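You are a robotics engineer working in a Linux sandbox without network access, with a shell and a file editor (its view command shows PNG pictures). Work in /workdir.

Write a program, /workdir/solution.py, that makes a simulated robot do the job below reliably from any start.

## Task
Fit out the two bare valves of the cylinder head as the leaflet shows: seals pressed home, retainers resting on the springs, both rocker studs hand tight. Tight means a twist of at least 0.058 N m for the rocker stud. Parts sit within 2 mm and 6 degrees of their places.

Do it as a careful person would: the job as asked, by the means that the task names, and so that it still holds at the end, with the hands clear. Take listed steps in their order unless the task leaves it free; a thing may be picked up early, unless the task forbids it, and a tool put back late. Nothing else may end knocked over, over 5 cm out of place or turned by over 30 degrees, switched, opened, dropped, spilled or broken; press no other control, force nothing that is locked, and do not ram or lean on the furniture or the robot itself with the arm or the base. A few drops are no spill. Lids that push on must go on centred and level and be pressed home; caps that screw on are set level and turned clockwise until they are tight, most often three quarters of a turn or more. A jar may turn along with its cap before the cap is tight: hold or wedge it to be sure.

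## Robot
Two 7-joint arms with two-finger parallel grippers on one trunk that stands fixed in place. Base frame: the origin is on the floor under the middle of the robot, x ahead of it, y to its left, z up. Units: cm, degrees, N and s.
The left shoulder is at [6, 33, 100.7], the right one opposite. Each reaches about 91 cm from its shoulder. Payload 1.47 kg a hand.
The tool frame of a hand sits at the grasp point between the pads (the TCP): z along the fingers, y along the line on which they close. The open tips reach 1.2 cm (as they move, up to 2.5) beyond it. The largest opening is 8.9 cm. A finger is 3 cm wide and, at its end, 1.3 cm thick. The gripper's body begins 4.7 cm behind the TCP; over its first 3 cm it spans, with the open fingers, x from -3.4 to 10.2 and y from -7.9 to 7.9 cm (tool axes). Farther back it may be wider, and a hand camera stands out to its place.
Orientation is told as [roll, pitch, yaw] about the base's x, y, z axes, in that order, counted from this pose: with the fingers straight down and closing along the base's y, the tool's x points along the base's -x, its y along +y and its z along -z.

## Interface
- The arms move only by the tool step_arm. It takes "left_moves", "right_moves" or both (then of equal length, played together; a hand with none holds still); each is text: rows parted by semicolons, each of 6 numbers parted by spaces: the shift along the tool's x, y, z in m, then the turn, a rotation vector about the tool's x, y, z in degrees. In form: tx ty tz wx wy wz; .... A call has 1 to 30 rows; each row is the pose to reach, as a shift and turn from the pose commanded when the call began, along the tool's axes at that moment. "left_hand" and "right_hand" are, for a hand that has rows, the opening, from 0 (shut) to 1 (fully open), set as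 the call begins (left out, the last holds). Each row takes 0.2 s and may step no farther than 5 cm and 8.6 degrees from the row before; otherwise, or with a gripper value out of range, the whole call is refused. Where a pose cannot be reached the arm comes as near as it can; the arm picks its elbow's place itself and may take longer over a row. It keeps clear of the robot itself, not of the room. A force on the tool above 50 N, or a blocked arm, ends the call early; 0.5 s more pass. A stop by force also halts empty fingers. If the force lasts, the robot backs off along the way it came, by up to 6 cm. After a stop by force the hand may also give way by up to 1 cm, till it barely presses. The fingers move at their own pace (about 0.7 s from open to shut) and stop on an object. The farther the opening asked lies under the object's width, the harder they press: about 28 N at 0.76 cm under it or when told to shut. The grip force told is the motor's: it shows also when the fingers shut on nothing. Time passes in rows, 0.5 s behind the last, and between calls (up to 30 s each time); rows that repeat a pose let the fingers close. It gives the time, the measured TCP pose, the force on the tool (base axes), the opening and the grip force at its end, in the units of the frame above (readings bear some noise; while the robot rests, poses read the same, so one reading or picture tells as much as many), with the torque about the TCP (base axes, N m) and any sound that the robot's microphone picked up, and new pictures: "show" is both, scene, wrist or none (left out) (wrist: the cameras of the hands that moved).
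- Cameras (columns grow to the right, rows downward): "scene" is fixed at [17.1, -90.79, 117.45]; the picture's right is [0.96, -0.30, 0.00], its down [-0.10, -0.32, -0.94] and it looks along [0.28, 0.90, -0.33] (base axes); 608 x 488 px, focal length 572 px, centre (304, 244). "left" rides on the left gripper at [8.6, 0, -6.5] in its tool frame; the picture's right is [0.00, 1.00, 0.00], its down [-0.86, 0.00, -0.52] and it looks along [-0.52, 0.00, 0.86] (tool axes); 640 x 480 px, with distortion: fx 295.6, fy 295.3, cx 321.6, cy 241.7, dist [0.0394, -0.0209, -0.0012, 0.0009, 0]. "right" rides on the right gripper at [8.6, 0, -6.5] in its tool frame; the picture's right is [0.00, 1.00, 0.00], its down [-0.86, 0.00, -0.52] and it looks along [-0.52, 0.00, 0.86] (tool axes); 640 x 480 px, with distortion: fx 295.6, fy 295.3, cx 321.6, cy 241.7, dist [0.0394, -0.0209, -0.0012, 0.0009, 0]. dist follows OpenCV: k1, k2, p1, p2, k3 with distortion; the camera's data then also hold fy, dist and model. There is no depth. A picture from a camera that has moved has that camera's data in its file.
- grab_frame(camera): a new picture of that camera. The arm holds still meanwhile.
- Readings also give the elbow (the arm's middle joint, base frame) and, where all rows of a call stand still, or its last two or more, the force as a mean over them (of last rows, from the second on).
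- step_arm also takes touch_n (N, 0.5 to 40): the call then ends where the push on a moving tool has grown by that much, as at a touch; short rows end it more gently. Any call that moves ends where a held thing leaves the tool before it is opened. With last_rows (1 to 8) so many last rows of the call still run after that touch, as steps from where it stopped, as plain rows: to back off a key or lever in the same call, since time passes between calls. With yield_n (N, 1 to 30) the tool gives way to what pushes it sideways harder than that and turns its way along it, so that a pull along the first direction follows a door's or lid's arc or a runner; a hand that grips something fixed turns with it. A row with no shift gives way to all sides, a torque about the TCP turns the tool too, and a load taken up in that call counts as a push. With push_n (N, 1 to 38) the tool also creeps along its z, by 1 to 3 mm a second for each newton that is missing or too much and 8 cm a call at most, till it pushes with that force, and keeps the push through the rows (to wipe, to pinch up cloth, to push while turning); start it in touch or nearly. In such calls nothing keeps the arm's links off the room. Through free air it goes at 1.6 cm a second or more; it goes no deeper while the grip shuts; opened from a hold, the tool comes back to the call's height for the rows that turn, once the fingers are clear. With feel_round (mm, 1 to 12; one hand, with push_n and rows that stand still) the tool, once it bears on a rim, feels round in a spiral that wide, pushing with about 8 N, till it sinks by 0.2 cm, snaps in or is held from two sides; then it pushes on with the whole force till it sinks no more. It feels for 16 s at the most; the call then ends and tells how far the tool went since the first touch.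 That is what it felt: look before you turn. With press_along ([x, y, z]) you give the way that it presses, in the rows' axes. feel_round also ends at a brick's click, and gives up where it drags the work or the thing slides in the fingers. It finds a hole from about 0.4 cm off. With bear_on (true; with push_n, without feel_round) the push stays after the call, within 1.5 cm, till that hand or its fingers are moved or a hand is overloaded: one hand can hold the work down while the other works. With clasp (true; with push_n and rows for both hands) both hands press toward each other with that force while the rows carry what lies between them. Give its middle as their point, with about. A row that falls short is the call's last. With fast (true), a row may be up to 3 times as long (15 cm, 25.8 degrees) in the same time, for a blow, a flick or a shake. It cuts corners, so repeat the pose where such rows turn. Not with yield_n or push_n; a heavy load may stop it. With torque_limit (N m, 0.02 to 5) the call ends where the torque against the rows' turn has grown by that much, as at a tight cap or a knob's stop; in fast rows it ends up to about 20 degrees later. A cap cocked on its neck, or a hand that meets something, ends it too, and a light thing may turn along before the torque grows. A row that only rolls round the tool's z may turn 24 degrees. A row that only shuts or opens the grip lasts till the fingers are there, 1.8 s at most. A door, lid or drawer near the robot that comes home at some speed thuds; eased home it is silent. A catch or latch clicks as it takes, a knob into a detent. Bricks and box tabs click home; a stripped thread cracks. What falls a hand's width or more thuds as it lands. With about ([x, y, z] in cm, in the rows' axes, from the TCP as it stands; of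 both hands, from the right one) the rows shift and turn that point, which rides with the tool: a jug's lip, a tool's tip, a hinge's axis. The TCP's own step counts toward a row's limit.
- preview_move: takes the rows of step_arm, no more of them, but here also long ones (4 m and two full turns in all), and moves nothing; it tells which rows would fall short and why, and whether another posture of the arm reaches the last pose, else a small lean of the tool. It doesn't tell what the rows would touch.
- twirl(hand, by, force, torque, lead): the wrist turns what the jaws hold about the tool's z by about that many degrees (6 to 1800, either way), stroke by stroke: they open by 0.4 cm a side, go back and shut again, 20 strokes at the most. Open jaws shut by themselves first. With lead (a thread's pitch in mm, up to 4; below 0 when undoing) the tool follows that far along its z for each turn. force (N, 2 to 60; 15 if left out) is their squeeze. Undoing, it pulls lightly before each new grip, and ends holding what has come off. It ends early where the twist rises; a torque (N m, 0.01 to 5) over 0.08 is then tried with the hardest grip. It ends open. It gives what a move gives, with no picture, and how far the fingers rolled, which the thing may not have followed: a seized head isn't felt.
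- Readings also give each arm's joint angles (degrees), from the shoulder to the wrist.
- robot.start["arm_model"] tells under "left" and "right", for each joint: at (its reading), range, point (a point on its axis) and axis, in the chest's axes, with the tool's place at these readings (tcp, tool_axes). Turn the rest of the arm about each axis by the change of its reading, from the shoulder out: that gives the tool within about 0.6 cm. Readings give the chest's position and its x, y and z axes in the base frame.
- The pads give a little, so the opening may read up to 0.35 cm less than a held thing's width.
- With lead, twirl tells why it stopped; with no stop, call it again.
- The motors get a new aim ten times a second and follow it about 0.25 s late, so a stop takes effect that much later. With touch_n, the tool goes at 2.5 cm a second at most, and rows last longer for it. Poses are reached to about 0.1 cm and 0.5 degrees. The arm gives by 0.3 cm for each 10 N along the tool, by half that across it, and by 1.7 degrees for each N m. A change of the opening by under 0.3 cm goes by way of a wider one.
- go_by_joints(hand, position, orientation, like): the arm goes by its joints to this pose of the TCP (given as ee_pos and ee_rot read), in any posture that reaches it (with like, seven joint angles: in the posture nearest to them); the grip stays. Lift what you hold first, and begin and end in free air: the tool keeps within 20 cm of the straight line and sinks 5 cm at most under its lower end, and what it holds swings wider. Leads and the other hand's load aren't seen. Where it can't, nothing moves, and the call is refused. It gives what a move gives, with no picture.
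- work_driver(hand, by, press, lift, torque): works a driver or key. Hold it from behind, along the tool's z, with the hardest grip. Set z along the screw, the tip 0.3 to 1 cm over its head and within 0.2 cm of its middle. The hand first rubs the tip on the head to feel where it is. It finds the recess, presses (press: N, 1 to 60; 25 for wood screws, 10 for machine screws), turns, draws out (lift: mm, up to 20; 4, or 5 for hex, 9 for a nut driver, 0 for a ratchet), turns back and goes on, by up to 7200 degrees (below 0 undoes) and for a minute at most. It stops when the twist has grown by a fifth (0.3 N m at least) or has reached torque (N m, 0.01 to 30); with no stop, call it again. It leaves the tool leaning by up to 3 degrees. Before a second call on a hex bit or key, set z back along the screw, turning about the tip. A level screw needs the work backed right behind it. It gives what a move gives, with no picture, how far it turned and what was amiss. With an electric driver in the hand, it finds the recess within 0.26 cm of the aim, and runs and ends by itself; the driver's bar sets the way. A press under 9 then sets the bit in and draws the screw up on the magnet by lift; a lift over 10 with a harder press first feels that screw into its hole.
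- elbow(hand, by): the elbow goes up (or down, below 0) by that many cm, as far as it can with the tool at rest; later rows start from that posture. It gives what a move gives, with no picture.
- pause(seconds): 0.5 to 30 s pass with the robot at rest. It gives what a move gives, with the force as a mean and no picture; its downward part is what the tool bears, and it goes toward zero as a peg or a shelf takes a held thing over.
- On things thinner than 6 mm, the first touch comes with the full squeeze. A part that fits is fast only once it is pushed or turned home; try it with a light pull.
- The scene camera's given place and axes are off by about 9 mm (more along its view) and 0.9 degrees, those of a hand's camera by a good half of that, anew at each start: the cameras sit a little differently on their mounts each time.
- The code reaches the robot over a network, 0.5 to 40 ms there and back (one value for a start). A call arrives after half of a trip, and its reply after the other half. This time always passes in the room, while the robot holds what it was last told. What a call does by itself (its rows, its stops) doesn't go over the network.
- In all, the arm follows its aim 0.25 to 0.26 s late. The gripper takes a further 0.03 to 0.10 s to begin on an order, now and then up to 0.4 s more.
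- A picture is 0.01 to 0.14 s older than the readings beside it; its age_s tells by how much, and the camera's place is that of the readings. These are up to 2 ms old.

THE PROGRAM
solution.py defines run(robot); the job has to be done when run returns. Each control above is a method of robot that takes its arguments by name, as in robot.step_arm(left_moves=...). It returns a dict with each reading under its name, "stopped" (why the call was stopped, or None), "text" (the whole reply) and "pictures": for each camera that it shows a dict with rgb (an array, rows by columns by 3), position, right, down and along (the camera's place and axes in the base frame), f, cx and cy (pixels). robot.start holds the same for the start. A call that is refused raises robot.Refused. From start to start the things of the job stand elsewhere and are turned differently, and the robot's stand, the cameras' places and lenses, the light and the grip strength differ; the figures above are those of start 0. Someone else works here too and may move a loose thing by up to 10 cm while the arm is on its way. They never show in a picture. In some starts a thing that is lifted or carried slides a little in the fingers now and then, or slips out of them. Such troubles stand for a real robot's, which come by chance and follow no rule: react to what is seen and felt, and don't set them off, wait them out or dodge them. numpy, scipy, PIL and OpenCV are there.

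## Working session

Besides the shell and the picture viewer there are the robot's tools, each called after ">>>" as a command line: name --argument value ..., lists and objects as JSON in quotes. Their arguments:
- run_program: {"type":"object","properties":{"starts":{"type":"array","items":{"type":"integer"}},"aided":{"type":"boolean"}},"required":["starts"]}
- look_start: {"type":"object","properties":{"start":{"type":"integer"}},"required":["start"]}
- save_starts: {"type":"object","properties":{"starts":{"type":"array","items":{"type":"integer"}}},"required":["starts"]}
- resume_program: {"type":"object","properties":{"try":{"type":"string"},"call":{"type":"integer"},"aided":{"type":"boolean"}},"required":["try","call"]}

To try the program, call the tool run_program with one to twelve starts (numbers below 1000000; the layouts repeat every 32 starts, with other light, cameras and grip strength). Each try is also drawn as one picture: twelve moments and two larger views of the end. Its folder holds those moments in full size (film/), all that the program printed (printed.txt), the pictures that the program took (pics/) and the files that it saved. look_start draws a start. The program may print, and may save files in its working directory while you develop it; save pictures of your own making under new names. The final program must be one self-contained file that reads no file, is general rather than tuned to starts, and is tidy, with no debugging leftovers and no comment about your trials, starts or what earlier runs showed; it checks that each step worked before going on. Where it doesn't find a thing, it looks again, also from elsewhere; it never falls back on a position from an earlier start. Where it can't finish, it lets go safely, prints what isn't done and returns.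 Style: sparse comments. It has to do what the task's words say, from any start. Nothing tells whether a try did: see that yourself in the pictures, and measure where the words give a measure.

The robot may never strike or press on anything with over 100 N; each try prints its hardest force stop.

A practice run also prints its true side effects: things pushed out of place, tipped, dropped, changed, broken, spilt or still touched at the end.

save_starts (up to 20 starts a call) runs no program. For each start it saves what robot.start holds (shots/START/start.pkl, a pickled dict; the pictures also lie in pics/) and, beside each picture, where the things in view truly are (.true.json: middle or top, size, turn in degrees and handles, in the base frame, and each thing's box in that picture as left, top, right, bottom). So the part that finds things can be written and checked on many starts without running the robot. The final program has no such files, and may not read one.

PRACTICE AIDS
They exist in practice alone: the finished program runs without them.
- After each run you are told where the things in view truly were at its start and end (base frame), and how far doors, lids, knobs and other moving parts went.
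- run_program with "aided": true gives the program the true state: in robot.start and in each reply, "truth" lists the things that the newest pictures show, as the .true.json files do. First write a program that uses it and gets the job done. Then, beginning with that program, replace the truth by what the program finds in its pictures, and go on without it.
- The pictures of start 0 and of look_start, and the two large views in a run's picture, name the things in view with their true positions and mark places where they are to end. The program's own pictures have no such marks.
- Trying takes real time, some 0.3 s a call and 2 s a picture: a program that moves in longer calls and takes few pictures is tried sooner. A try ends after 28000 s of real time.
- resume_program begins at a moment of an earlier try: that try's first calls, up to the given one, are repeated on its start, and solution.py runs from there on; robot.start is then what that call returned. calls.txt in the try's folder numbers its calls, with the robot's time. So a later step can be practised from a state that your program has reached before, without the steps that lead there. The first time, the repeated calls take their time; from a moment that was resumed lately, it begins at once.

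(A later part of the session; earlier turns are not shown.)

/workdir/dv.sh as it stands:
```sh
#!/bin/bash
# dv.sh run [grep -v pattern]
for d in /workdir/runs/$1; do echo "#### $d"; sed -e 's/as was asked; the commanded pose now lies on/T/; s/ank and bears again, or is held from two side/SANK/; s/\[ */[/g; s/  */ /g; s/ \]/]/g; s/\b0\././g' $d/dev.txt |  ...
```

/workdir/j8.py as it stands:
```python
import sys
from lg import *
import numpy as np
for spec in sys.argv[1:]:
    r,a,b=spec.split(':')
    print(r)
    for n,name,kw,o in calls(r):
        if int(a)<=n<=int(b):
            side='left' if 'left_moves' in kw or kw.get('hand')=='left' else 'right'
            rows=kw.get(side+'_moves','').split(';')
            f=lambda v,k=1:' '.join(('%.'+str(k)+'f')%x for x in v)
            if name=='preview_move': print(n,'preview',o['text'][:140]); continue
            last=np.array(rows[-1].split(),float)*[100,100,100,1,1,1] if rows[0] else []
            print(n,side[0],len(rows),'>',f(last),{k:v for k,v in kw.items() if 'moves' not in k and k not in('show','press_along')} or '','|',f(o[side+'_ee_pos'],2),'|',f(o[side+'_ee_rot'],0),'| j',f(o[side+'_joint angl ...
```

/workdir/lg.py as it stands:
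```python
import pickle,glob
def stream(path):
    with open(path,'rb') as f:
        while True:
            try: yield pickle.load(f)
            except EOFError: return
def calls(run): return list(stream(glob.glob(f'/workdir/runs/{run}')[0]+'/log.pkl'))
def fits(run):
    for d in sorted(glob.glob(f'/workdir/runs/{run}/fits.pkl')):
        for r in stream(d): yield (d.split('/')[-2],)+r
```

>>> run_program --starts '[133,131,143,146,158,137,151,140]' --aided true

```text
start 133: the program ran to its end; ended at 891 s after 424 calls; force stops 0; side effects: none; picture: runs/028_start133/film.png
truly, at the start (base frame, cm): brass spring seat middle [43.5, 27.2, 76.0], turned 90.0 degrees; black valve spring middle [50.3, 33.1, 75.5], turned -60.0 degrees; silver spring retainer middle [43.5, 1.1, 75.8], turned 90.0 degrees; brass spring seat middle [42.7, 20.5, 75.6], turned 85.0 degrees; black valve spring middle [35.4, -9.4, 74.5], turned 93.0 degrees; silver spring retainer middle [43.5, -3.5, 75.8], turned 90.0 degrees; red spring shim middle [43.5, 32.0, 75.7], turned 90.0 degrees; black guide plate middle [44.7, -16.3, 76.4], turned -91.0 degrees; blue stem seal middle [51.4, 6.6, 73.7], turned -85.0 degrees; rocker stud middle [35.0, -1.8, 75.9], turned -3.0 degrees; blue stem seal middle [37.3, 5.9, 73.7], turned -103.0 degrees; rocker stud middle [36.0, -18.0, 75.9], turned -62.0 degrees
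truly, at the end (base frame, cm): brass spring seat middle [60.5, 9.3, 84.6], turned 59.0 degrees; black valve spring middle [60.5, 13.9, 87.1], turned 141.0 degrees; silver spring retainer middle [60.6, 9.1, 89.4], turned 120.0 degrees; brass spring seat middle [60.5, 13.9, 84.7], turned 144.0 degrees; black valve spring middle [60.5, 9.2, 86.9], turned 56.0 degrees; silver spring retainer middle [60.5, 13.9, 89.5], turned 120.0 degrees; black guide plate middle [66.1, 11.6, 87.0], turned -90.0 degrees; blue stem seal middle [60.5, 9.2, 86.0], turned -30.0 degrees; rocker stud middle [65.1, 14.0, 88.2], turned 119.0 degrees; blue stem seal middle [60.5, 14.0, 86.0], turned -144.0 degrees; rocker stud middle [65.1, 9.2, 88.2], turned 59.0 degrees; black cover nut middle [55.7, -62.3, 82.7], turned -90.0 degrees; black cover nut middle [59.2, -62.3, 82.7], turned -90.0 degrees; gold pump cover middle [57.5, -58.0, 81.4], turned -90.0 degrees; white mailer right front ear middle [39.3, 69.7, 73.1], turned to -0.0 degrees (shut 90.0, open 0.0); black cover nut middle [57.5, -53.4, 82.7], turned -90.0 degrees
truly, parts that move: white mailer right front ear turns from 90 (shut) to 0 (open) degrees: -0 at the start, -0 to -0 on the way, -0 at the end; white mailer right outer wall turns from 90 (shut) to 0 (open) degrees: -0 at the start, -0 to -0 on the way, -0 at the end; white mailer right wall top turns from 90 (shut) to 0 (open) degrees: -0 at the start, -0 to -0 on the way, -0 at the end; white mailer right inner wall turns from 90 (shut) to 0 (open) degrees: -0 at the start, -0 to -0 on the way, -0 at the end
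the fingers missed the seal

start 131: the program ran to its end; ended at 727 s after 390 calls; force stops 0; side effects: none; picture: runs/028_start131/film.png
truly, at the start (base frame, cm): brass spring seat middle [43.5, 22.2, 76.0], turned 90.0 degrees; black valve spring middle [39.6, 32.8, 75.5], turned 160.0 degrees; silver spring retainer middle [43.5, -3.9, 75.8], turned 90.0 degrees; brass spring seat middle [43.5, 17.6, 76.0], turned 90.0 degrees; black valve spring middle [36.7, 19.1, 75.5], turned -174.0 degrees; silver spring retainer middle [43.5, -8.5, 75.8], turned 90.0 degrees; red spring shim middle [43.5, 27.0, 75.7], turned 90.0 degrees; black guide plate middle [44.3, -22.2, 76.4], turned -90.0 degrees; blue stem seal middle [35.5, 4.5, 73.7], turned 23.0 degrees; rocker stud middle [35.9, 10.7, 73.8], turned 101.0 degrees; blue stem seal middle [34.6, 28.6, 73.7], turned 107.0 degrees; rocker stud middle [50.1, -26.0, 75.9], turned -16.0 degrees
truly, at the end (base frame, cm): brass spring seat middle [60.5, 4.2, 84.6], turned 62.0 degrees; black valve spring middle [60.6, 4.1, 86.9], turned -88.0 degrees; silver spring retainer middle [60.6, 4.1, 89.4], turned 118.0 degrees; brass spring seat middle [60.5, 8.9, 84.7], turned 62.0 degrees; black valve spring middle [60.6, 8.9, 87.1], turned -154.0 degrees; silver spring retainer middle [60.6, 8.9, 89.5], turned 118.0 degrees; black guide plate middle [66.2, 6.6, 87.0], turned -90.0 degrees; blue stem seal middle [60.5, 4.2, 86.0], turned -177.0 degrees; rocker stud middle [65.1, 4.2, 88.2], turned 14.0 degrees; blue stem seal middle [60.5, 9.0, 86.0], turned 66.0 degrees; rocker stud middle [65.1, 9.0, 88.2], turned 26.0 degrees; black cover nut middle [55.7, -67.3, 82.7], turned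 -90.0 degrees; black cover nut middle [57.5, -58.4, 82.7], turned -90.0 degrees; black cover nut middle [59.2, -67.3, 82.7], turned -90.0 degrees; gold pump cover middle [57.5, -63.0, 81.4], turned -90.0 degrees; white mailer right front ear middle [39.3, 64.7, 73.1], turned to -0.0 degrees (shut 90.0, open 0.0)
truly, parts that move: white mailer right front ear turns from 90 (shut) to 0 (open) degrees: -0 at the start, -0 to -0 on the way, -0 at the end; white mailer front wall turns from 90 (shut) to 0 (open) degrees: 0 at the start, 0 to 0 on the way, 0 at the end; white mailer right outer wall turns from 90 (shut) to 0 (open) degrees: -0 at the start, -0 to -0 on the way, -0 at the end; white mailer right wall top turns from 90 (shut) to 0 (open) degrees: -0 at the start, -0 to -0 on the way, -0 at the end; white mailer right inner wall turns from 90 (shut) to 0 (open) degrees: -0 at the start, -0 to -0 on the way, -0 at the end

start 143: the program ran to its end; ended at 1318 s after 543 calls; force stops 0; side effects: none; picture: runs/028_start143/film.png
truly, at the start (base frame, cm): brass spring seat middle [38.5, 12.2, 76.0], turned 90.0 degrees; black valve spring middle [29.5, -23.0, 75.5], turned -78.0 degrees; silver spring retainer middle [38.7, -11.8, 75.1], turned 90.0 degrees; brass spring seat middle [39.3, 4.0, 75.3], turned 91.0 degrees; black valve spring middle [43.2, -24.5, 75.5], turned 68.0 degrees; silver spring retainer middle [38.5, -18.5, 75.8], turned 90.0 degrees; red spring shim middle [38.5, 17.0, 75.7], turned 90.0 degrees; black guide plate middle [39.3, -32.2, 76.4], turned -90.0 degrees; blue stem seal middle [29.7, 10.9, 73.7], turned 124.0 degrees; rocker stud middle [31.5, -14.9, 75.9], turned 140.0 degrees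; blue stem seal middle [47.7, -1.4, 74.1], turned -66.0 degrees; rocker stud middle [43.7, -12.3, 75.9], turned -117.0 degrees; valve gear leaflet middle [83.1, -8.4, 98.3], turned -90.0 degrees
truly, at the end (base frame, cm): brass spring seat middle [55.5, -5.8, 84.6], turned 120.0 degrees; black valve spring middle [55.6, -1.0, 87.1], turned 13.0 degrees; silver spring retainer middle [38.7, -11.8, 75.1], turned 90.0 degrees; brass spring seat middle [55.6, -1.0, 84.7], turned 119.0 degrees; black valve spring middle [43.1, -20.3, 74.6], turned -1.0 degrees; silver spring retainer middle [31.5, -4.9, 73.5], turned 120.0 degrees; red spring shim middle [55.5, -1.0, 84.3], turned 111.0 degrees; black guide plate middle [61.3, -3.3, 87.0], turned -90.0 degrees; blue stem seal middle [55.5, -1.0, 86.0], turned 94.0 degrees; rocker stud middle [60.1, -1.0, 88.2], turned -108.0 degrees; blue stem seal middle [55.5, -5.8, 86.0], turned -65.0 degrees; rocker stud middle [60.1, -5.8, 88.2], turned -65.0 degrees; black cover nut middle [52.5, -68.4, 82.7], turned -90.0 degrees; black cover nut middle [50.8, -77.3, 82.7], turned -90.0 degrees; gold pump cover middle [52.5, -72.9, 81.4], turned -90.0 degrees; black cover nut middle [54.3, -77.3, 82.7], turned -90.0 degrees
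truly, parts that move: white mailer front wall turns from 90 (shut) to 0 (open) degrees: 0 at the start, 0 to 0 on the way, 0 at the end; white mailer left front ear turns from 90 (shut) to 0 (open) degrees: -0 at the start, -0 to -0 on the way, -0 at the end; white mailer left outer wall turns from 90 (shut) to 0 (open) degrees: -0 at the start, -0 to -0 on the way, -0 at the end; white mailer right inner wall turns from 90 (shut) to 0 (open) degrees: -0 at the start, -0 to -0 on the way, -0 at the end; white mailer right wall top turns from 90 (shut) to 0 (open) degrees: -0 at the start, -0 to -0 on the way, -0 at the end; white mailer right front ear turns from 90 (shut) to 0 (open) degrees: -0 at the start, -0 to -0 on the way, -0 at the end; white mailer right outer wall turns from 90 (shut) to 0 (open) degrees: -0 at the start, -0 to -0 on the way, -0 at the end
the fingers met something on their way to the stud
the fingers met something on their way to the stud
the spring slipped from the fingers
there is no way to take the spring
there is no way to take the spring
there is no way to take the spring
there is no way to take the spring
there is no way to take the spring
not done: fit the right spring, fit the left retainer, fit the right retainer

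start 146: the program ran to its end; ended at 1020 s after 523 calls; force stops 0; side effects: none; picture: runs/028_start146/film.png
truly, at the start (base frame, cm): brass spring seat middle [53.5, 17.2, 76.0], turned 90.0 degrees; black valve spring middle [46.1, -18.0, 75.5], turned 65.0 degrees; silver spring retainer middle [53.0, -6.9, 75.1], turned 90.0 degrees; brass spring seat middle [54.4, 6.4, 75.3], turned 87.0 degrees; black valve spring middle [45.6, -1.5, 75.5], turned -121.0 degrees; silver spring retainer middle [54.3, -17.5, 75.1], turned 121.0 degrees; red spring shim middle [53.5, 22.0, 75.7], turned 90.0 degrees; black guide plate middle [54.3, -27.2, 76.4], turned -90.0 degrees; blue stem seal middle [57.6, 0.9, 73.7], turned -90.0 degrees; rocker stud middle [60.4, -36.0, 75.9], turned -75.0 degrees; blue stem seal middle [57.4, 18.3, 73.7], turned 2.0 degrees; rocker stud middle [48.5, 15.8, 75.9], turned -158.0 degrees
truly, at the end (base frame, cm): brass spring seat middle [70.5, -0.8, 84.6], turned 8.0 degrees; black valve spring middle [70.6, -0.9, 86.9], turned 44.0 degrees; silver spring retainer middle [70.5, -0.9, 89.4], turned 116.0 degrees; brass spring seat middle [70.5, 3.9, 84.7], turned 92.0 degrees; black valve spring middle [70.5, 3.9, 87.1], turned -177.0 degrees; silver spring retainer middle [70.5, 3.9, 89.5], turned 164.0 degrees; black guide plate middle [76.2, 1.7, 87.0], turned -90.0 degrees; blue stem seal middle [70.5, 4.0, 86.0], turned -90.0 degrees; rocker stud middle [75.1, -0.8, 88.2], turned -64.0 degrees; blue stem seal middle [70.5, -0.8, 86.0], turned 73.0 degrees; rocker stud middle [75.1, 4.0, 88.2], turned -156.0 degrees; white mailer front wall middle [49.2, 70.0, 73.1], turned to 0.0 degrees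 (shut 90.0, open 0.0); white mailer right front ear middle [49.3, 59.8, 73.1], turned to -0.0 degrees (shut 90.0, open 0.0); white mailer left front ear middle [49.3, 80.3, 73.1], turned to -0.0 degrees (shut 90.0, open 0.0); white mailer middle [57.5, 70.0, 73.1], turned -90.0 degrees; white mailer right outer wall middle [57.5, 58.5, 73.1], turned to -0.0 degrees (shut 90.0, open 0.0)
truly, parts that move: white mailer front wall turns from 90 (shut) to 0 (open) degrees: 0 at the start, 0 to 0 on the way, 0 at the end; white mailer right front ear turns from 90 (shut) to 0 (open) degrees: -0 at the start, -0 to -0 on the way, -0 at the end; white mailer left front ear turns from 90 (shut) to 0 (open) degrees: -0 at the start, -0 to -0 on the way, -0 at the end; white mailer right inner wall turns from 90 (shut) to 0 (open) degrees: -0 at the start, -0 to -0 on the way, -0 at the end; white mailer right wall top turns from 90 (shut) to 0 (open) degrees: -0 at the start, -0 to -0 on the way, -0 at the end; white mailer right outer wall turns from 90 (shut) to 0 (open) degrees: -0 at the start, -0 to -0 on the way, -0 at the end
the fingers missed the spring

start 158: the program ran to its end; ended at 975 s after 510 calls; force stops 0; side effects: none; picture: runs/028_start158/film.png
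truly, at the start (base frame, cm): brass spring seat middle [53.5, 17.2, 76.0], turned 90.0 degrees; black valve spring middle [45.2, 1.7, 75.5], turned -111.0 degrees; silver spring retainer middle [53.5, -8.9, 75.8], turned 90.0 degrees; brass spring seat middle [53.6, 6.3, 75.3], turned 102.0 degrees; black valve spring middle [45.7, 11.5, 75.5], turned 49.0 degrees; silver spring retainer middle [53.5, -13.5, 75.8], turned 90.0 degrees; red spring shim middle [53.5, 22.0, 75.7], turned 90.0 degrees; black guide plate middle [54.3, -27.2, 76.4], turned -90.0 degrees; blue stem seal middle [53.6, -18.2, 75.3], turned -47.0 degrees; rocker stud middle [47.7, -4.9, 75.9], turned -133.0 degrees; blue stem seal middle [61.4, 3.6, 73.7], turned -140.0 degrees; rocker stud middle [58.3, -12.6, 75.9], turned -9.0 degrees
truly, at the end (base frame, cm): brass spring seat middle [70.5, 3.9, 84.7], turned 24.0 degrees; black valve spring middle [70.5, -0.8, 86.9], turned -86.0 degrees; silver spring retainer middle [70.5, 3.9, 89.5], turned 107.0 degrees; brass spring seat middle [70.5, -0.8, 84.6], turned 68.0 degrees; black valve spring middle [70.5, 3.9, 87.1], turned 30.0 degrees; silver spring retainer middle [70.5, -0.9, 89.4], turned 136.0 degrees; black guide plate middle [76.2, 1.6, 87.0], turned -89.0 degrees; blue stem seal middle [70.5, -0.8, 86.0], turned 9.0 degrees; rocker stud middle [75.1, 4.0, 88.2], turned -121.0 degrees; blue stem seal middle [70.5, 4.0, 86.0], turned -141.0 degrees; rocker stud middle [75.1, -0.8, 88.2], turned 3.0 degrees; white mailer front wall middle [49.2, 70.0, 73.1], turned to 0.0 degrees (shut 90.0, open 0.0); white mailer right front ear middle [49.3, 59.7, 73.1], turned to -0.0 degrees (shut 90.0, open 0.0); black cover nut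 middle [65.7, -72.3, 82.7], turned -90.0 degrees; black cover nut middle [67.5, -63.4, 82.7], turned -90.0 degrees; gold pump cover middle [67.5, -68.0, 81.4], turned -90.0 degrees
truly, parts that move: white mailer front wall turns from 90 (shut) to 0 (open) degrees: 0 at the start, 0 to 0 on the way, 0 at the end; white mailer right front ear turns from 90 (shut) to 0 (open) degrees: -0 at the start, -0 to -0 on the way, -0 at the end; white mailer right outer wall turns from 90 (shut) to 0 (open) degrees: -0 at the start, -0 to -0 on the way, -0 at the end; white mailer right inner wall turns from 90 (shut) to 0 (open) degrees: -0 at the start, -0 to -0 on the way, -0 at the end; white mailer right wall top turns from 90 (shut) to 0 (open) degrees: -0 at the start, -0 to -0 on the way, -0 at the end; white mailer back wall turns from 90 (shut) to 0 (open) degrees: -0 at the start, -0 to -0 on the way, -0 at the end; white mailer right back ear turns from 90 (shut) to 0 (open) degrees: 0 at the start, 0 to 0 on the way, 0 at the end
the retainer slipped from the fingers
the fingers missed the retainer

start 137: the program ran to its end; ended at 753 s after 412 calls; force stops 0; side effects: none; picture: runs/028_start137/film.png
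truly, at the start (base frame, cm): brass spring seat middle [38.5, 12.2, 76.0], turned 90.0 degrees; black valve spring middle [47.6, 20.6, 75.5], turned -80.0 degrees; silver spring retainer middle [38.6, -12.2, 75.4], turned 96.0 degrees; brass spring seat middle [38.5, 7.6, 76.0], turned 90.0 degrees; black valve spring middle [44.3, -0.4, 74.6], turned -93.0 degrees; silver spring retainer middle [38.5, -18.5, 75.8], turned 90.0 degrees; red spring shim middle [38.5, 17.0, 75.7], turned 90.0 degrees; black guide plate middle [39.3, -32.2, 76.4], turned -90.0 degrees; blue stem seal middle [34.0, 6.1, 73.7], turned 80.0 degrees; rocker stud middle [33.8, -19.1, 75.9], turned -34.0 degrees; blue stem seal middle [34.3, -0.1, 73.7], turned -162.0 degrees; rocker stud middle [33.8, -12.9, 75.9], turned 159.0 degrees
truly, at the end (base frame, cm): brass spring seat middle [55.5, -5.7, 84.6], turned -103.0 degrees; black valve spring middle [55.6, -1.1, 87.1], turned 131.0 degrees; silver spring retainer middle [55.6, -1.0, 89.5], turned 65.0 degrees; brass spring seat middle [55.5, -1.0, 84.7], turned -108.0 degrees; black valve spring middle [55.5, -5.7, 86.9], turned -152.0 degrees; silver spring retainer middle [55.4, -5.7, 89.4], turned -151.0 degrees; red spring shim middle [55.5, -1.0, 84.3], turned 110.0 degrees; black guide plate middle [61.2, -3.3, 87.0], turned -90.0 degrees; blue stem seal middle [55.5, -5.8, 86.0], turned 117.0 degrees; rocker stud middle [60.1, -1.0, 88.2], turned 79.0 degrees; blue stem seal middle [55.5, -1.0, 86.0], turned 156.0 degrees; rocker stud middle [60.1, -5.8, 88.2], turned -137.0 degrees; black cover nut middle [52.5, -68.4, 82.7], turned -90.0 degrees; black cover nut middle [50.8, -77.3, 82.7], turned -90.0 degrees; gold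 pump cover middle [52.5, -72.9, 81.4], turned -90.0 degrees; black cover nut middle [54.3, -77.3, 82.7], turned -90.0 degrees
truly, parts that move: white mailer front wall turns from 90 (shut) to 0 (open) degrees: 0 at the start, 0 to 0 on the way, 0 at the end; white mailer right front ear turns from 90 (shut) to 0 (open) degrees: -0 at the start, -0 to -0 on the way, -0 at the end; white mailer back wall turns from 90 (shut) to 0 (open) degrees: -0 at the start, -0 to -0 on the way, -0 at the end; white mailer left outer wall turns from 90 (shut) to 0 (open) degrees: -0 at the start, -0 to -0 on the way, -0 at the end; white mailer left wall top turns from 90 (shut) to 0 (open) degrees: -0 at the start, -0 to -0 on the way, -0 at the end; white mailer right outer wall turns from 90 (shut) to 0 (open) degrees: -0 at the start, -0 to -0 on the way, -0 at the end; white mailer right back ear turns from 90 (shut) to 0 (open) degrees: 0 at the start, 0 to 0 on the way, 0 at the end; white mailer left front ear turns from 90 (shut) to 0 (open) degrees: -0 at the start, -0 to -0 on the way, -0 at the end

start 151: the program ran to its end; ended at 813 s after 408 calls; force stops 0; side effects: none; picture: runs/028_start151/film.png
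truly, at the start (base frame, cm): brass spring seat middle [48.5, 27.2, 76.0], turned 90.0 degrees; black valve spring middle [39.3, 8.1, 75.5], turned 69.0 degrees; silver spring retainer middle [48.5, 1.1, 75.8], turned 90.0 degrees; brass spring seat middle [48.5, 22.6, 76.0], turned 90.0 degrees; black valve spring middle [42.6, -10.2, 75.5], turned -156.0 degrees; silver spring retainer middle [48.5, -3.5, 75.8], turned 90.0 degrees; red spring shim middle [48.5, 32.0, 75.7], turned 90.0 degrees; black guide plate middle [49.2, -16.7, 76.4], turned -80.0 degrees; blue stem seal middle [52.3, 7.8, 73.9], turned -89.0 degrees; rocker stud middle [41.5, 13.2, 73.8], turned 79.0 degrees; blue stem seal middle [38.6, 21.7, 73.7], turned 136.0 degrees; rocker stud middle [41.3, -20.6, 75.9], turned 12.0 degrees
truly, at the end (base frame, cm): brass spring seat middle [65.5, 9.3, 84.6], turned 0.0 degrees; black valve spring middle [65.5, 9.2, 86.9], turned -173.0 degrees; silver spring retainer middle [65.5, 13.8, 89.5], turned 86.0 degrees; brass spring seat middle [65.5, 14.0, 84.7], turned 60.0 degrees; black valve spring middle [65.5, 13.9, 87.1], turned -86.0 degrees; silver spring retainer middle [65.5, 9.2, 89.4], turned 119.0 degrees; black guide plate middle [71.2, 11.6, 87.0], turned -90.0 degrees; rocker stud middle [70.1, 9.2, 88.2], turned 20.0 degrees; rocker stud middle [70.1, 14.0, 88.2], turned -166.0 degrees; black cover nut middle [60.8, -62.3, 82.7], turned -90.0 degrees; white mailer right front ear middle [44.3, 69.8, 73.1], turned to -0.0 degrees (shut 90.0, open 0.0); white mailer front wall middle [44.2, 80.0, 73.1], turned to 0.0 degrees (shut 90.0, open 0.0); white mailer right outer wall middle [52.5, 68.5, 73.1], turned to -0.0 degrees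 (shut 90.0, open 0.0); black cover nut middle [64.3, -62.3, 82.7], turned -90.0 degrees; white mailer right wall top middle [52.5, 65.0, 73.1], turned to -0.0 degrees (shut 90.0, open 0.0); white mailer right inner wall middle [52.5, 61.6, 73.1], turned to -0.0 degrees (shut 90.0, open 0.0)
truly, parts that move: white mailer right front ear turns from 90 (shut) to 0 (open) degrees: -0 at the start, -0 to -0 on the way, -0 at the end; white mailer front wall turns from 90 (shut) to 0 (open) degrees: 0 at the start, 0 to 0 on the way, 0 at the end; white mailer right outer wall turns from 90 (shut) to 0 (open) degrees: -0 at the start, -0 to -0 on the way, -0 at the end; white mailer right wall top turns from 90 (shut) to 0 (open) degrees: -0 at the start, -0 to -0 on the way, -0 at the end; white mailer right inner wall turns from 90 (shut) to 0 (open) degrees: -0 at the start, -0 to -0 on the way, -0 at the end
the retainer slipped from the fingers

start 140: the program ran to its end; ended at 1356 s after 600 calls; force stops 0; side effects: none; picture: runs/028_start140/film.png
truly, at the start (base frame, cm): brass spring seat middle [38.5, 22.2, 76.0], turned 90.0 degrees; black valve spring middle [31.3, 26.5, 75.5], turned 57.0 degrees; silver spring retainer middle [38.5, -3.9, 75.8], turned 90.0 degrees; brass spring seat middle [38.5, 11.8, 75.5], turned 112.0 degrees; black valve spring middle [31.9, 7.2, 75.5], turned 49.0 degrees; silver spring retainer middle [37.9, -10.4, 75.1], turned 88.0 degrees; red spring shim middle [38.5, 27.0, 75.7], turned 90.0 degrees; black guide plate middle [39.3, -22.2, 76.4], turned -90.0 degrees; blue stem seal middle [46.1, 0.2, 73.7], turned 123.0 degrees; rocker stud middle [45.4, 2.0, 73.8], turned 89.0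 degrees; blue stem seal middle [44.1, -17.2, 73.7], turned -87.0 degrees; rocker stud middle [39.3, -30.4, 75.9], turned 138.0 degrees; white mailer right inner wall middle [42.5, 56.6, 73.1], turned to -0.0 degrees (shut 90.0, open 0.0); green stem seal box middle [57.5, 52.5, 73.9], turned -95.0 degrees; white mailer right wall top middle [42.5, 60.0, 73.1], turned to -0.0 degrees (shut 90.0, open 0.0); valve gear leaflet middle [82.6, 0.3, 98.3], turned -90.0 degrees
truly, at the end (base frame, cm): brass spring seat middle [55.6, 4.2, 84.6], turned 60.0 degrees; black valve spring middle [55.5, 9.0, 87.1], turned 36.0 degrees; silver spring retainer middle [55.5, 9.0, 89.5], turned 80.0 degrees; black valve spring middle [55.5, 4.3, 86.9], turned 37.0 degrees; silver spring retainer middle [55.5, 4.3, 89.4], turned 100.0 degrees; black guide plate middle [61.2, 6.5, 87.0], turned -90.0 degrees; blue stem seal middle [55.5, 4.2, 86.0], turned 148.0 degrees; rocker stud middle [60.1, 4.2, 88.2], turned -171.0 degrees; rocker stud middle [60.1, 9.0, 88.2], turned -159.0 degrees; black cover nut middle [50.7, -67.3, 82.7], turned -90.0 degrees; gold pump cover middle [52.5, -63.0, 81.4], turned -90.0 degrees; blue gear housing middle [52.5, -63.0, 79.2], turned -90.0 degrees; white mailer right front ear middle [34.3, 64.7, 73.1], turned to -0.0 degrees (shut 90.0, open 0.0); white mailer right outer wall middle [42.5, 63.5, 73.1], turned to -0.0 degrees (shut 90.0, open 0.0); white mailer right wall top middle [42.5, 60.0, 73.1], turned to -0.0 degrees (shut 90.0, open 0.0); white mailer front wall middle [34.2, 75.0, 73.1], turned to 0.0 degrees (shut 90.0, open 0.0)
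truly, parts that move: white mailer right inner wall turns from 90 (shut) to 0 (open) degrees: -0 at the start, -0 to -0 on the way, -0 at the end; white mailer right wall top turns from 90 (shut) to 0 (open) degrees: -0 at the start, -0 to -0 on the way, -0 at the end; white mailer right front ear turns from 90 (shut) to 0 (open) degrees: -0 at the start, -0 to -0 on the way, -0 at the end; white mailer right outer wall turns from 90 (shut) to 0 (open) degrees: -0 at the start, -0 to -0 on the way, -0 at the end; white mailer front wall turns from 90 (shut) to 0 (open) degrees: 0 at the start, 0 to 0 on the way, 0 at the end
the fingers missed the seal
the right seal does not go in
the right arm was held up: out of reach
```

```bash
cd /workdir; ./dv.sh '028_start143' 'held|  low|pick off|^ *[0-9]+ +[0-9]+ (pick|grip|placed) |hex|stroke|screwed' | awk 'NR>6' | cut -c1-150 | head -48
```

```text
 41 95 plan == guide plate [-16.9 -23.2 -8.1] right b0 e0.5/.5 c1.6(.4,.7,.2) t0 gap1.3 way2 
 51 117 low [.05 .01 .74] [-.8, .4, -.4] T [.1 .01 .8] l0
 53 119 low [.04 -. -.05] T [-.7, .3, .1] T [.1 .01 -.] l0
 55 121 plan == seat [-16.2 13. -8.9] right b0 e0.3/.0 c2.4(1.1,.6,.7) t12 gap1.3 way2 
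 64 135 low [-.02 -.03 5.61] [-.3, .3, .2] T [. .04 5.66] l4
 67 140 low [-.01 -.01 .04] T [.3, -.4, -.3] T [. .04 .06] l0
 69 142 plan == seat [-17. 21.2 -8.2] right b0 e0.3/.0 c2.1(1.1,.2,.7) t0 gap1.3 way2 
 81 158 low [-.01 -.08 5.67] [-.9, -.5, .5] T [-.1 .09 5.71] l2
 84 163 low [-. -.07 .32] T [1.5, -1.6, .2] T [-.1 -.01 .41] l0
 86 165 plan == stud [-24. -5.9 -8.3] left b0 e4.5/.0 c0.3(.0,.0,.0) t0 gap1.3 way2 
 97 187 low [-.05 -.06 .74] [.4, .1, -1.2] T [.01 -.07 .83] l0
 99 189 low [-.02 .05 .02] T [.3, .1, .6] T [.01 .04 .03] l0
100 193 low [.05 .05 .02] SANK [1.0, -.4, .4] T [.05 .01 .03] l0
102 195 plan == stud [-11.8 -3.3 -8.3] right b0 e4.5/.0 c1.2(.0,.9,.0) t0 gap1.3 way2 
108 209 !! the fingers met something on their way to the stud
127 253 survey [4, 2, 10, 15, 4, 3, 2, 2, 11, 9, 3, 1] [55.48 -9.01 84.22] seal1.06 seal1.00 ring0.96 ring0.94 stud0.81 iner0.52 iner0.50
127 253 plan == stud [-11.8 -3.3 -8.3] left b6 e4.5/-.1 c1.0(.1,.8,.0) t5 gap1.3 way2 
132 274 !! the fingers met something on their way to the stud
150 315 survey [4, 6, 13, 15, 5, 8, 7, 5, 14, 12, 6, 3] [55.48 -9.02 84.22] seal1.01 seal0.90 ring0.92 ring0.87 stud0.82 iner0.51 iner0.46
150 315 plan == stud [-11.8 -3.3 -8.3] right b0 e4.5/.5 c1.1(.2,.9,.1) t0 gap1.3 way2 
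160 339 low [-.02 .03 .76] [-.3, .6, .8] T [-. -.02 .73] l0
162 341 low [.03 -.01 .08] T [-.2, -.4, -.5] T [-. -.02 .03] l0
163 348 low [.08 .04 .04] SANK [1.0, 1.1, .2] T [.04 -.01 .03] l0
332 663 plan == seal [-25.8 19.9 -10.4] right b0 e0.1/.0 c1.9(.6,.8,.6) t0 gap1.3 way2 
342 678 low [.05 .01 4.68] [-.1, 1.0, .0] T [. .05 4.61] l1
345 682 low [. .02 -.04] T snap [.2, -1.3, .2] T [. .05 .01] l0
354 738 fish down [-.74 .17 -.09] True 30 left
356 741 fish in [.36 .11 -.06] True [-.7, .4, .9]
357 742 fish grip 1.77 [-.1, -.8, .4]
358 744 fish out [-2.54 .13 -.01] 1.77 (array([-10.8, 7.7, -10.]), 64, -67.0, array([-7.86415443, 7.54970066, -10.04955912]))
379 792 survey [2, 5, 10, 15, 3, 6, 4, 6, 16, 16, 6, 7] [55.48 -9.02 84.22] seal0.91 ring0.91 ring0.90 iner0.44 iner0.44
379 792 plan == seal [-10.4 7.6 -10.3] right b-105 e0.7/.3 c10.7(.9,2.3,.3) t15 gap1.3 way5 REST [-24. 4. -10.]
390 844 put down [-.01 .14 -.01] T [. .1 .03] l89
392 848 plan == seal [-24. 4.1 -10.3] right b-25 e-.2/-.7 c6.2(1.2,3.1,1.8) t65 gap1.3 way2 
402 868 low [.04 -.02 4.65] [.1, -.2, -.1] T [. -.02 4.71] l1
404 872 low [.04 .01 -.07] T snap [3.2, 2.4, -1.1] T [-. -.01 .01] l0
406 874 plan == spring [-26. -14. -8.7] left b0 e3.4/.0 c0.6(.0,.0,.3) t0 gap1.3 way2 
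417 896 low [-. .11 5.33] [.6, .2, -.3] T [.1 .06 5.44] l0
419 900 low [.02 -.02 -.01] T [-.5, -1.4, .8] T [.1 .06 .04] l0
421 902 plan == spring [-12.3 -15.5 -8.7] left b0 e3.4/.0 c1.0(.0,.7,.4) t0 gap1.3 way2 
429 917 !! the spring slipped from the fingers
449 966 survey [3, 2, 15, 11, 4, 1, 4, 4, 15, 13, 4, 3] [55.48 -9.02 84.22] ring0.74 iner0.51 iner0.44
449 966 plan == retainer [-17. -9.5 -8.5] right b0 e0.4/.0 c1.3(.0,.3,.3) t0 gap1.3 way2 REST [-24. 4. -11.]
459 1012 put down [-.04 .1 -.17] T [. .1 .03] l0
461 1016 !! there is no way to take the spring
481 1079 survey [4, 2, 11, 15, 4, 3, 1, 3, 9, 11, 2, 2] [55.48 -9.02 84.21] ring0.77 iner1.20 iner0.52
481 1079 !! there is no way to take the spring
501 1149 survey [7, 5, 15, 14, 5, 4, 7, 5, 14, 12, 6, 3] [55.48 -9.02 84.21] ring0.78 iner1.25 iner0.47
```

```bash
cd /workdir && python3 j8.py 028_start143:104:108 028_start143:129:132 | cut -c1-180; ./dv.sh '028_start140' 'held|pick off|^ *[0-9]+ +[0-9]+ (pick|grip|placed) |hex|stroke|screwed' | awk '$1>300' | cut -c1-150 | head -48; cat t15.py | head -40
```

```text
028_start143
104 preview every row is in reach
105 r 14 > 18.6 -51.9 18.7 -0.3 -0.4 -6.3 {'right_hand': 0.24269662921348314} | 43.83 -12.52 86.02 | 0 -0 -160 | j 1 2 28 134 -2 45 10 | F -0.2 -0.7 -0.5 g 2.14  
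106 r 2 > -0.0 -0.1 4.8 -0.4 -0.1 -0.1 {'touch_n': 3} | 43.60 -12.34 82.26 | 1 -1 -160 | j 1 7 27 135 -6 39 14 | F -0.8 0.0 -0.2 g 2.11 row 2 (right hand): the force on the tool ch
107 r 1 > 0.1 -0.0 1.1 0.1 0.2 -0.1 {'touch_n': 3} | 43.60 -12.35 82.27 | 1 -1 -160 | j 1 7 27 136 -6 39 14 | F -0.9 -0.3 -0.1 g 2.11 row 1 (right hand): the force on the tool chan
108 r 1 > 0.0 0.0 -3.7 0.2 0.1 -0.1 {'touch_n': 6} | 43.90 -12.27 85.81 | 1 -1 -160 | j 1 2 28 134 -2 45 11 | F -0.4 0.2 0.8 g 2.15  
028_start143
129 l 10 > -33.3 13.2 -3.8 -11.1 -5.5 68.9 {'left_hand': 0.24269662921348314} | 43.67 -12.36 85.84 | 0 6 -160 | j 44 28 9 98 -12 53 80 | F -0.4 -0.7 0.1 g 2.11  
130 l 2 > -0.6 -0.1 4.7 -0.1 -0.1 0.5 {'touch_n': 3} | 43.66 -12.27 82.30 | 0 6 -160 | j 45 31 8 100 -14 48 81 | F 0.2 -0.1 1.0 g 2.06 row 2 (left hand): the force on the tool chan
131 l 1 > -0.2 0.0 1.1 0.0 -0.1 -0.0 {'touch_n': 3} | 43.66 -12.30 82.30 | 0 6 -160 | j 45 31 8 100 -14 48 81 | F -1.3 0.0 0.6 g 2.06 row 1 (left hand): the force on the tool chang
132 l 1 > 0.3 0.0 -3.7 0.0 -0.1 -0.0 {'touch_n': 6} | 43.33 -12.16 86.07 | 0 6 -160 | j 44 27 9 99 -12 52 80 | F 0.6 -1.2 0.9 g 2.11  
309 641 plan == seal [-11.4 -18.2 -10.4] left b0 e0.1/-1.0 c3.6(1.0,1.7,.6) t0 gap1.3 way2 
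324 671 low [-.02 .02 4.65] [.0, .6, .1] T [-.1 -.06 4.71] l1
327 676 low [.01 -.01 .56] T [.0, .8, -.8] T [-. -.06 .61] l0
330 679 plan == seal [-9.3 -.8 -10.4] right b32 e0.9/.2 c13.7(8.0,2.1,1.0) t32 gap1.3 way5 REST [-24. 16. -10.]
340 703 !! the fingers missed the seal
360 760 survey [3, 1, 11, 14, 4, 2, 2, 2, 10, 10, 2, 1] [55.52 1.06 84.17] seal0.94 ring0.98 ring0.96 iner0.53 iner0.49
364 790 fish down [-.94 .03 -.1] True 30 left
367 793 fish in [-.44 .08 -.16] True [.9, .7, 1.3]
368 794 fish grip 1.36 [-.7, .1, 2.4]
371 798 fish out [-2.94 .13 -.06] .01 (array([-8. , -1.1, -10.1]), 61, 67.0, array([-8.75758755, -.49577004, -10.42497355]))
393 846 survey [2, 3, 16, 15, 5, 7, 6, 4, 13, 11, 6, 2] [55.52 1.06 84.17] seal0.90 ring0.99 ring0.94 iner0.55 iner0.46
400 898 fish down [-.93 -.24 -.1] True 30 left
402 902 fish in [.64 -.26 -.12] True [-1.5, .5, -.5]
403 903 fish grip 1.99 [-1.2, .3, .3]
404 905 fish out [-2.35 -.3 .08] 1.99 (array([-11.1, -1.4, -9.9]), 64, 77.0, array([-8.0690283 , -1.08062156, -10.05140486]))
427 953 survey [2, 5, 11, 14, 3, 6, 3, 5, 15, 15, 6, 6] [55.52 1.06 84.15] seal0.62 ring1.00 ring0.92 iner0.48 iner0.45
427 953 plan == seal [-10.3 -1.6 -10.2] right b-18 e0.5/-.5 c7.3(3.0,2.6,.9) t44 gap1.3 way5 
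436 983 low [.04 .09 4.75] [-.4, .1, .2] T [.1 -.12 4.71] l178
438 986 low [-.04 .08 3.25] T [-1.3, .3, -1.0] T [-. -.01 3.21] l178
439 1002 low [-.11 .1 .77] SANK [-.4, 3.2, .9] T [.01 -.01 .81] l179
441 1004 low [-.07 .14 .75] T [.3, .5, -.1] T [.02 -.01 .81] l180
445 1014 SLID .51 [.04 -.1 .] 2
446 1015 low [.03 -.02 4.58] [.6, .3, .1] T [. .29 4.61] l177
448 1017 low [.03 .1 4.18] T [.0, -.2, 1.4] T [. .29 4.11] l176
449 1024 low [.09 -.14 .84] SANK [-.3, -.1, .4] T [.01 .09 .81] l177
451 1026 low [.05 -.11 .76] T [-.3, -.9, -.1] T [.01 .1 .81] l177
457 1039 low [.06 .01 4.66] [-.7, .0, -1.0] T [.2 -.01 4.71] l179
459 1041 low [.06 .02 4.14] T [-1.1, -.3, .5] T [.1 -.01 4.11] l179
460 1046 low [-.07 -. .72] SANK [.8, -.3, 1.0] T [.01 -.01 .81] l179
462 1048 low [-.05 .05 .79] T [-.4, -.7, 2.1] T [.01 -.01 .81] l179
463 1050 !! the right seal does not go in
468 1061 put down [.13 -.15 .01] T [. -.2 .06] l179
487 1106 survey [2, 4, 13, 14, 4, 3, 3, 2, 14, 11, 2, 1] [55.52 1.06 84.15] seal0.75 ring0.98 ring0.95 iner0.50 iner0.48
487 1106 plan == seal [-24. 15.9 -10.5] right b-122 e-.1/.7 c15.3(1.8,2.1,1.3) t57 gap1.3 way2 REST [-24. 16. -10.]
520 1210 survey [2, 4, 13, 11, 2, 3, 1, 2, 10, 10, 2, 2] [55.52 1.06 84.15] seal1.04 ring1.00 ring0.96 iner0.51 iner0.48
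520 1210 plan == seal [-25.1 17. -10.4] right b0 e0.1/.0 c2.2(.6,.7,.6) t0 gap1.3 way2 
532 1244 low [.03 .08 4.57] [-.1, .3, -.1] T [. .08 4.61] l1
536 1250 low [.01 -.06 -.08] T snap [-1.1, -.5, .7] T [. -.02 .01] l0
538 1252 plan == spring [-24.2 25.5 -8.7] right b0 e3.4/.0 c0.2(.0,.0,.2) t0 gap1.3 way2 
547 1266 low [-.02 .07 5.38] [-.1, .4, -.9] T [.09 .05 5.54] l1
549 1270 low [.09 .1 .4] T [.7, .4, -.2] T [.09 .05 .54] l1
550 1287 low [.09 -.11 -.23] [-.4, -.9, 6.4] T [.11 -.04 .04] l0
552 1290 plan == spring [-23.6 6.2 -8.7] right b0 e3.4/.0 c0.4(.0,.0,.3) t0 gap1.3 way2 
563 1306 low [-.09 -.01 5.56] [.6, 1.3, .0] T [-.01 .09 5.69] l1
565 1310 low [.04 -.07 -.13] T [.0, .3, 1.0] T [.01 -.02 -.01] l0
567 1312 plan == retainer [-17. -4.9 -8.4] right b0 e0.4/.0 c0.4(.0,.1,.3) t0 gap1.3 way2 
578 1326 low [.05 -.04 1.] [.8, -.6, -1.2] T [.1 -.06 1.01] l3
580 1329 low [.05 -. -.03] T [-.4, -.7, 1.5] T [.1 .04 .01] l3
from t10 import *
import main
main.log=lambda *a:None;main.describe=lambda c:''
def test(job,p,goal):
    t=time.time();job.loose.append(p)
    r=job.plan([p],[Target(goal,goal.shape.drop,0,True)]);job.loose.remove(p)
    print(p.shape.name,np.round(p.middle,1),'l%d'%p.lean,(desc(r[1])+('' if r[1].target.final else '->l%d'%(r[1].target.part.lean))) if r else None,'%.0fs'%(time.time()-t),flush=True)
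if __name__=='__main__':
  job=setup(1);job.loose=[p for p in job.loose if p.shape in (RETAINER,SPRING)]
  for x,y in ((-23,20),(-11.7,20.3),(-2.2,11.4),(-9.3,14)):
    test(job,resting(SHIM,x,y),GOALS[0])
    test(job,resting(SEAT,x,y,180),GOALS[2])
    test(job,resting(RETAINER,x,y,180),GOALS[10])
  for x in (-10.8,-11.4):
    for h in (0,20): test(job,resting(SEAL,x,2.1,90,h),GOALS[7])
  test(job,resting(SEAL,-11.3,.6),GOALS[7])
```

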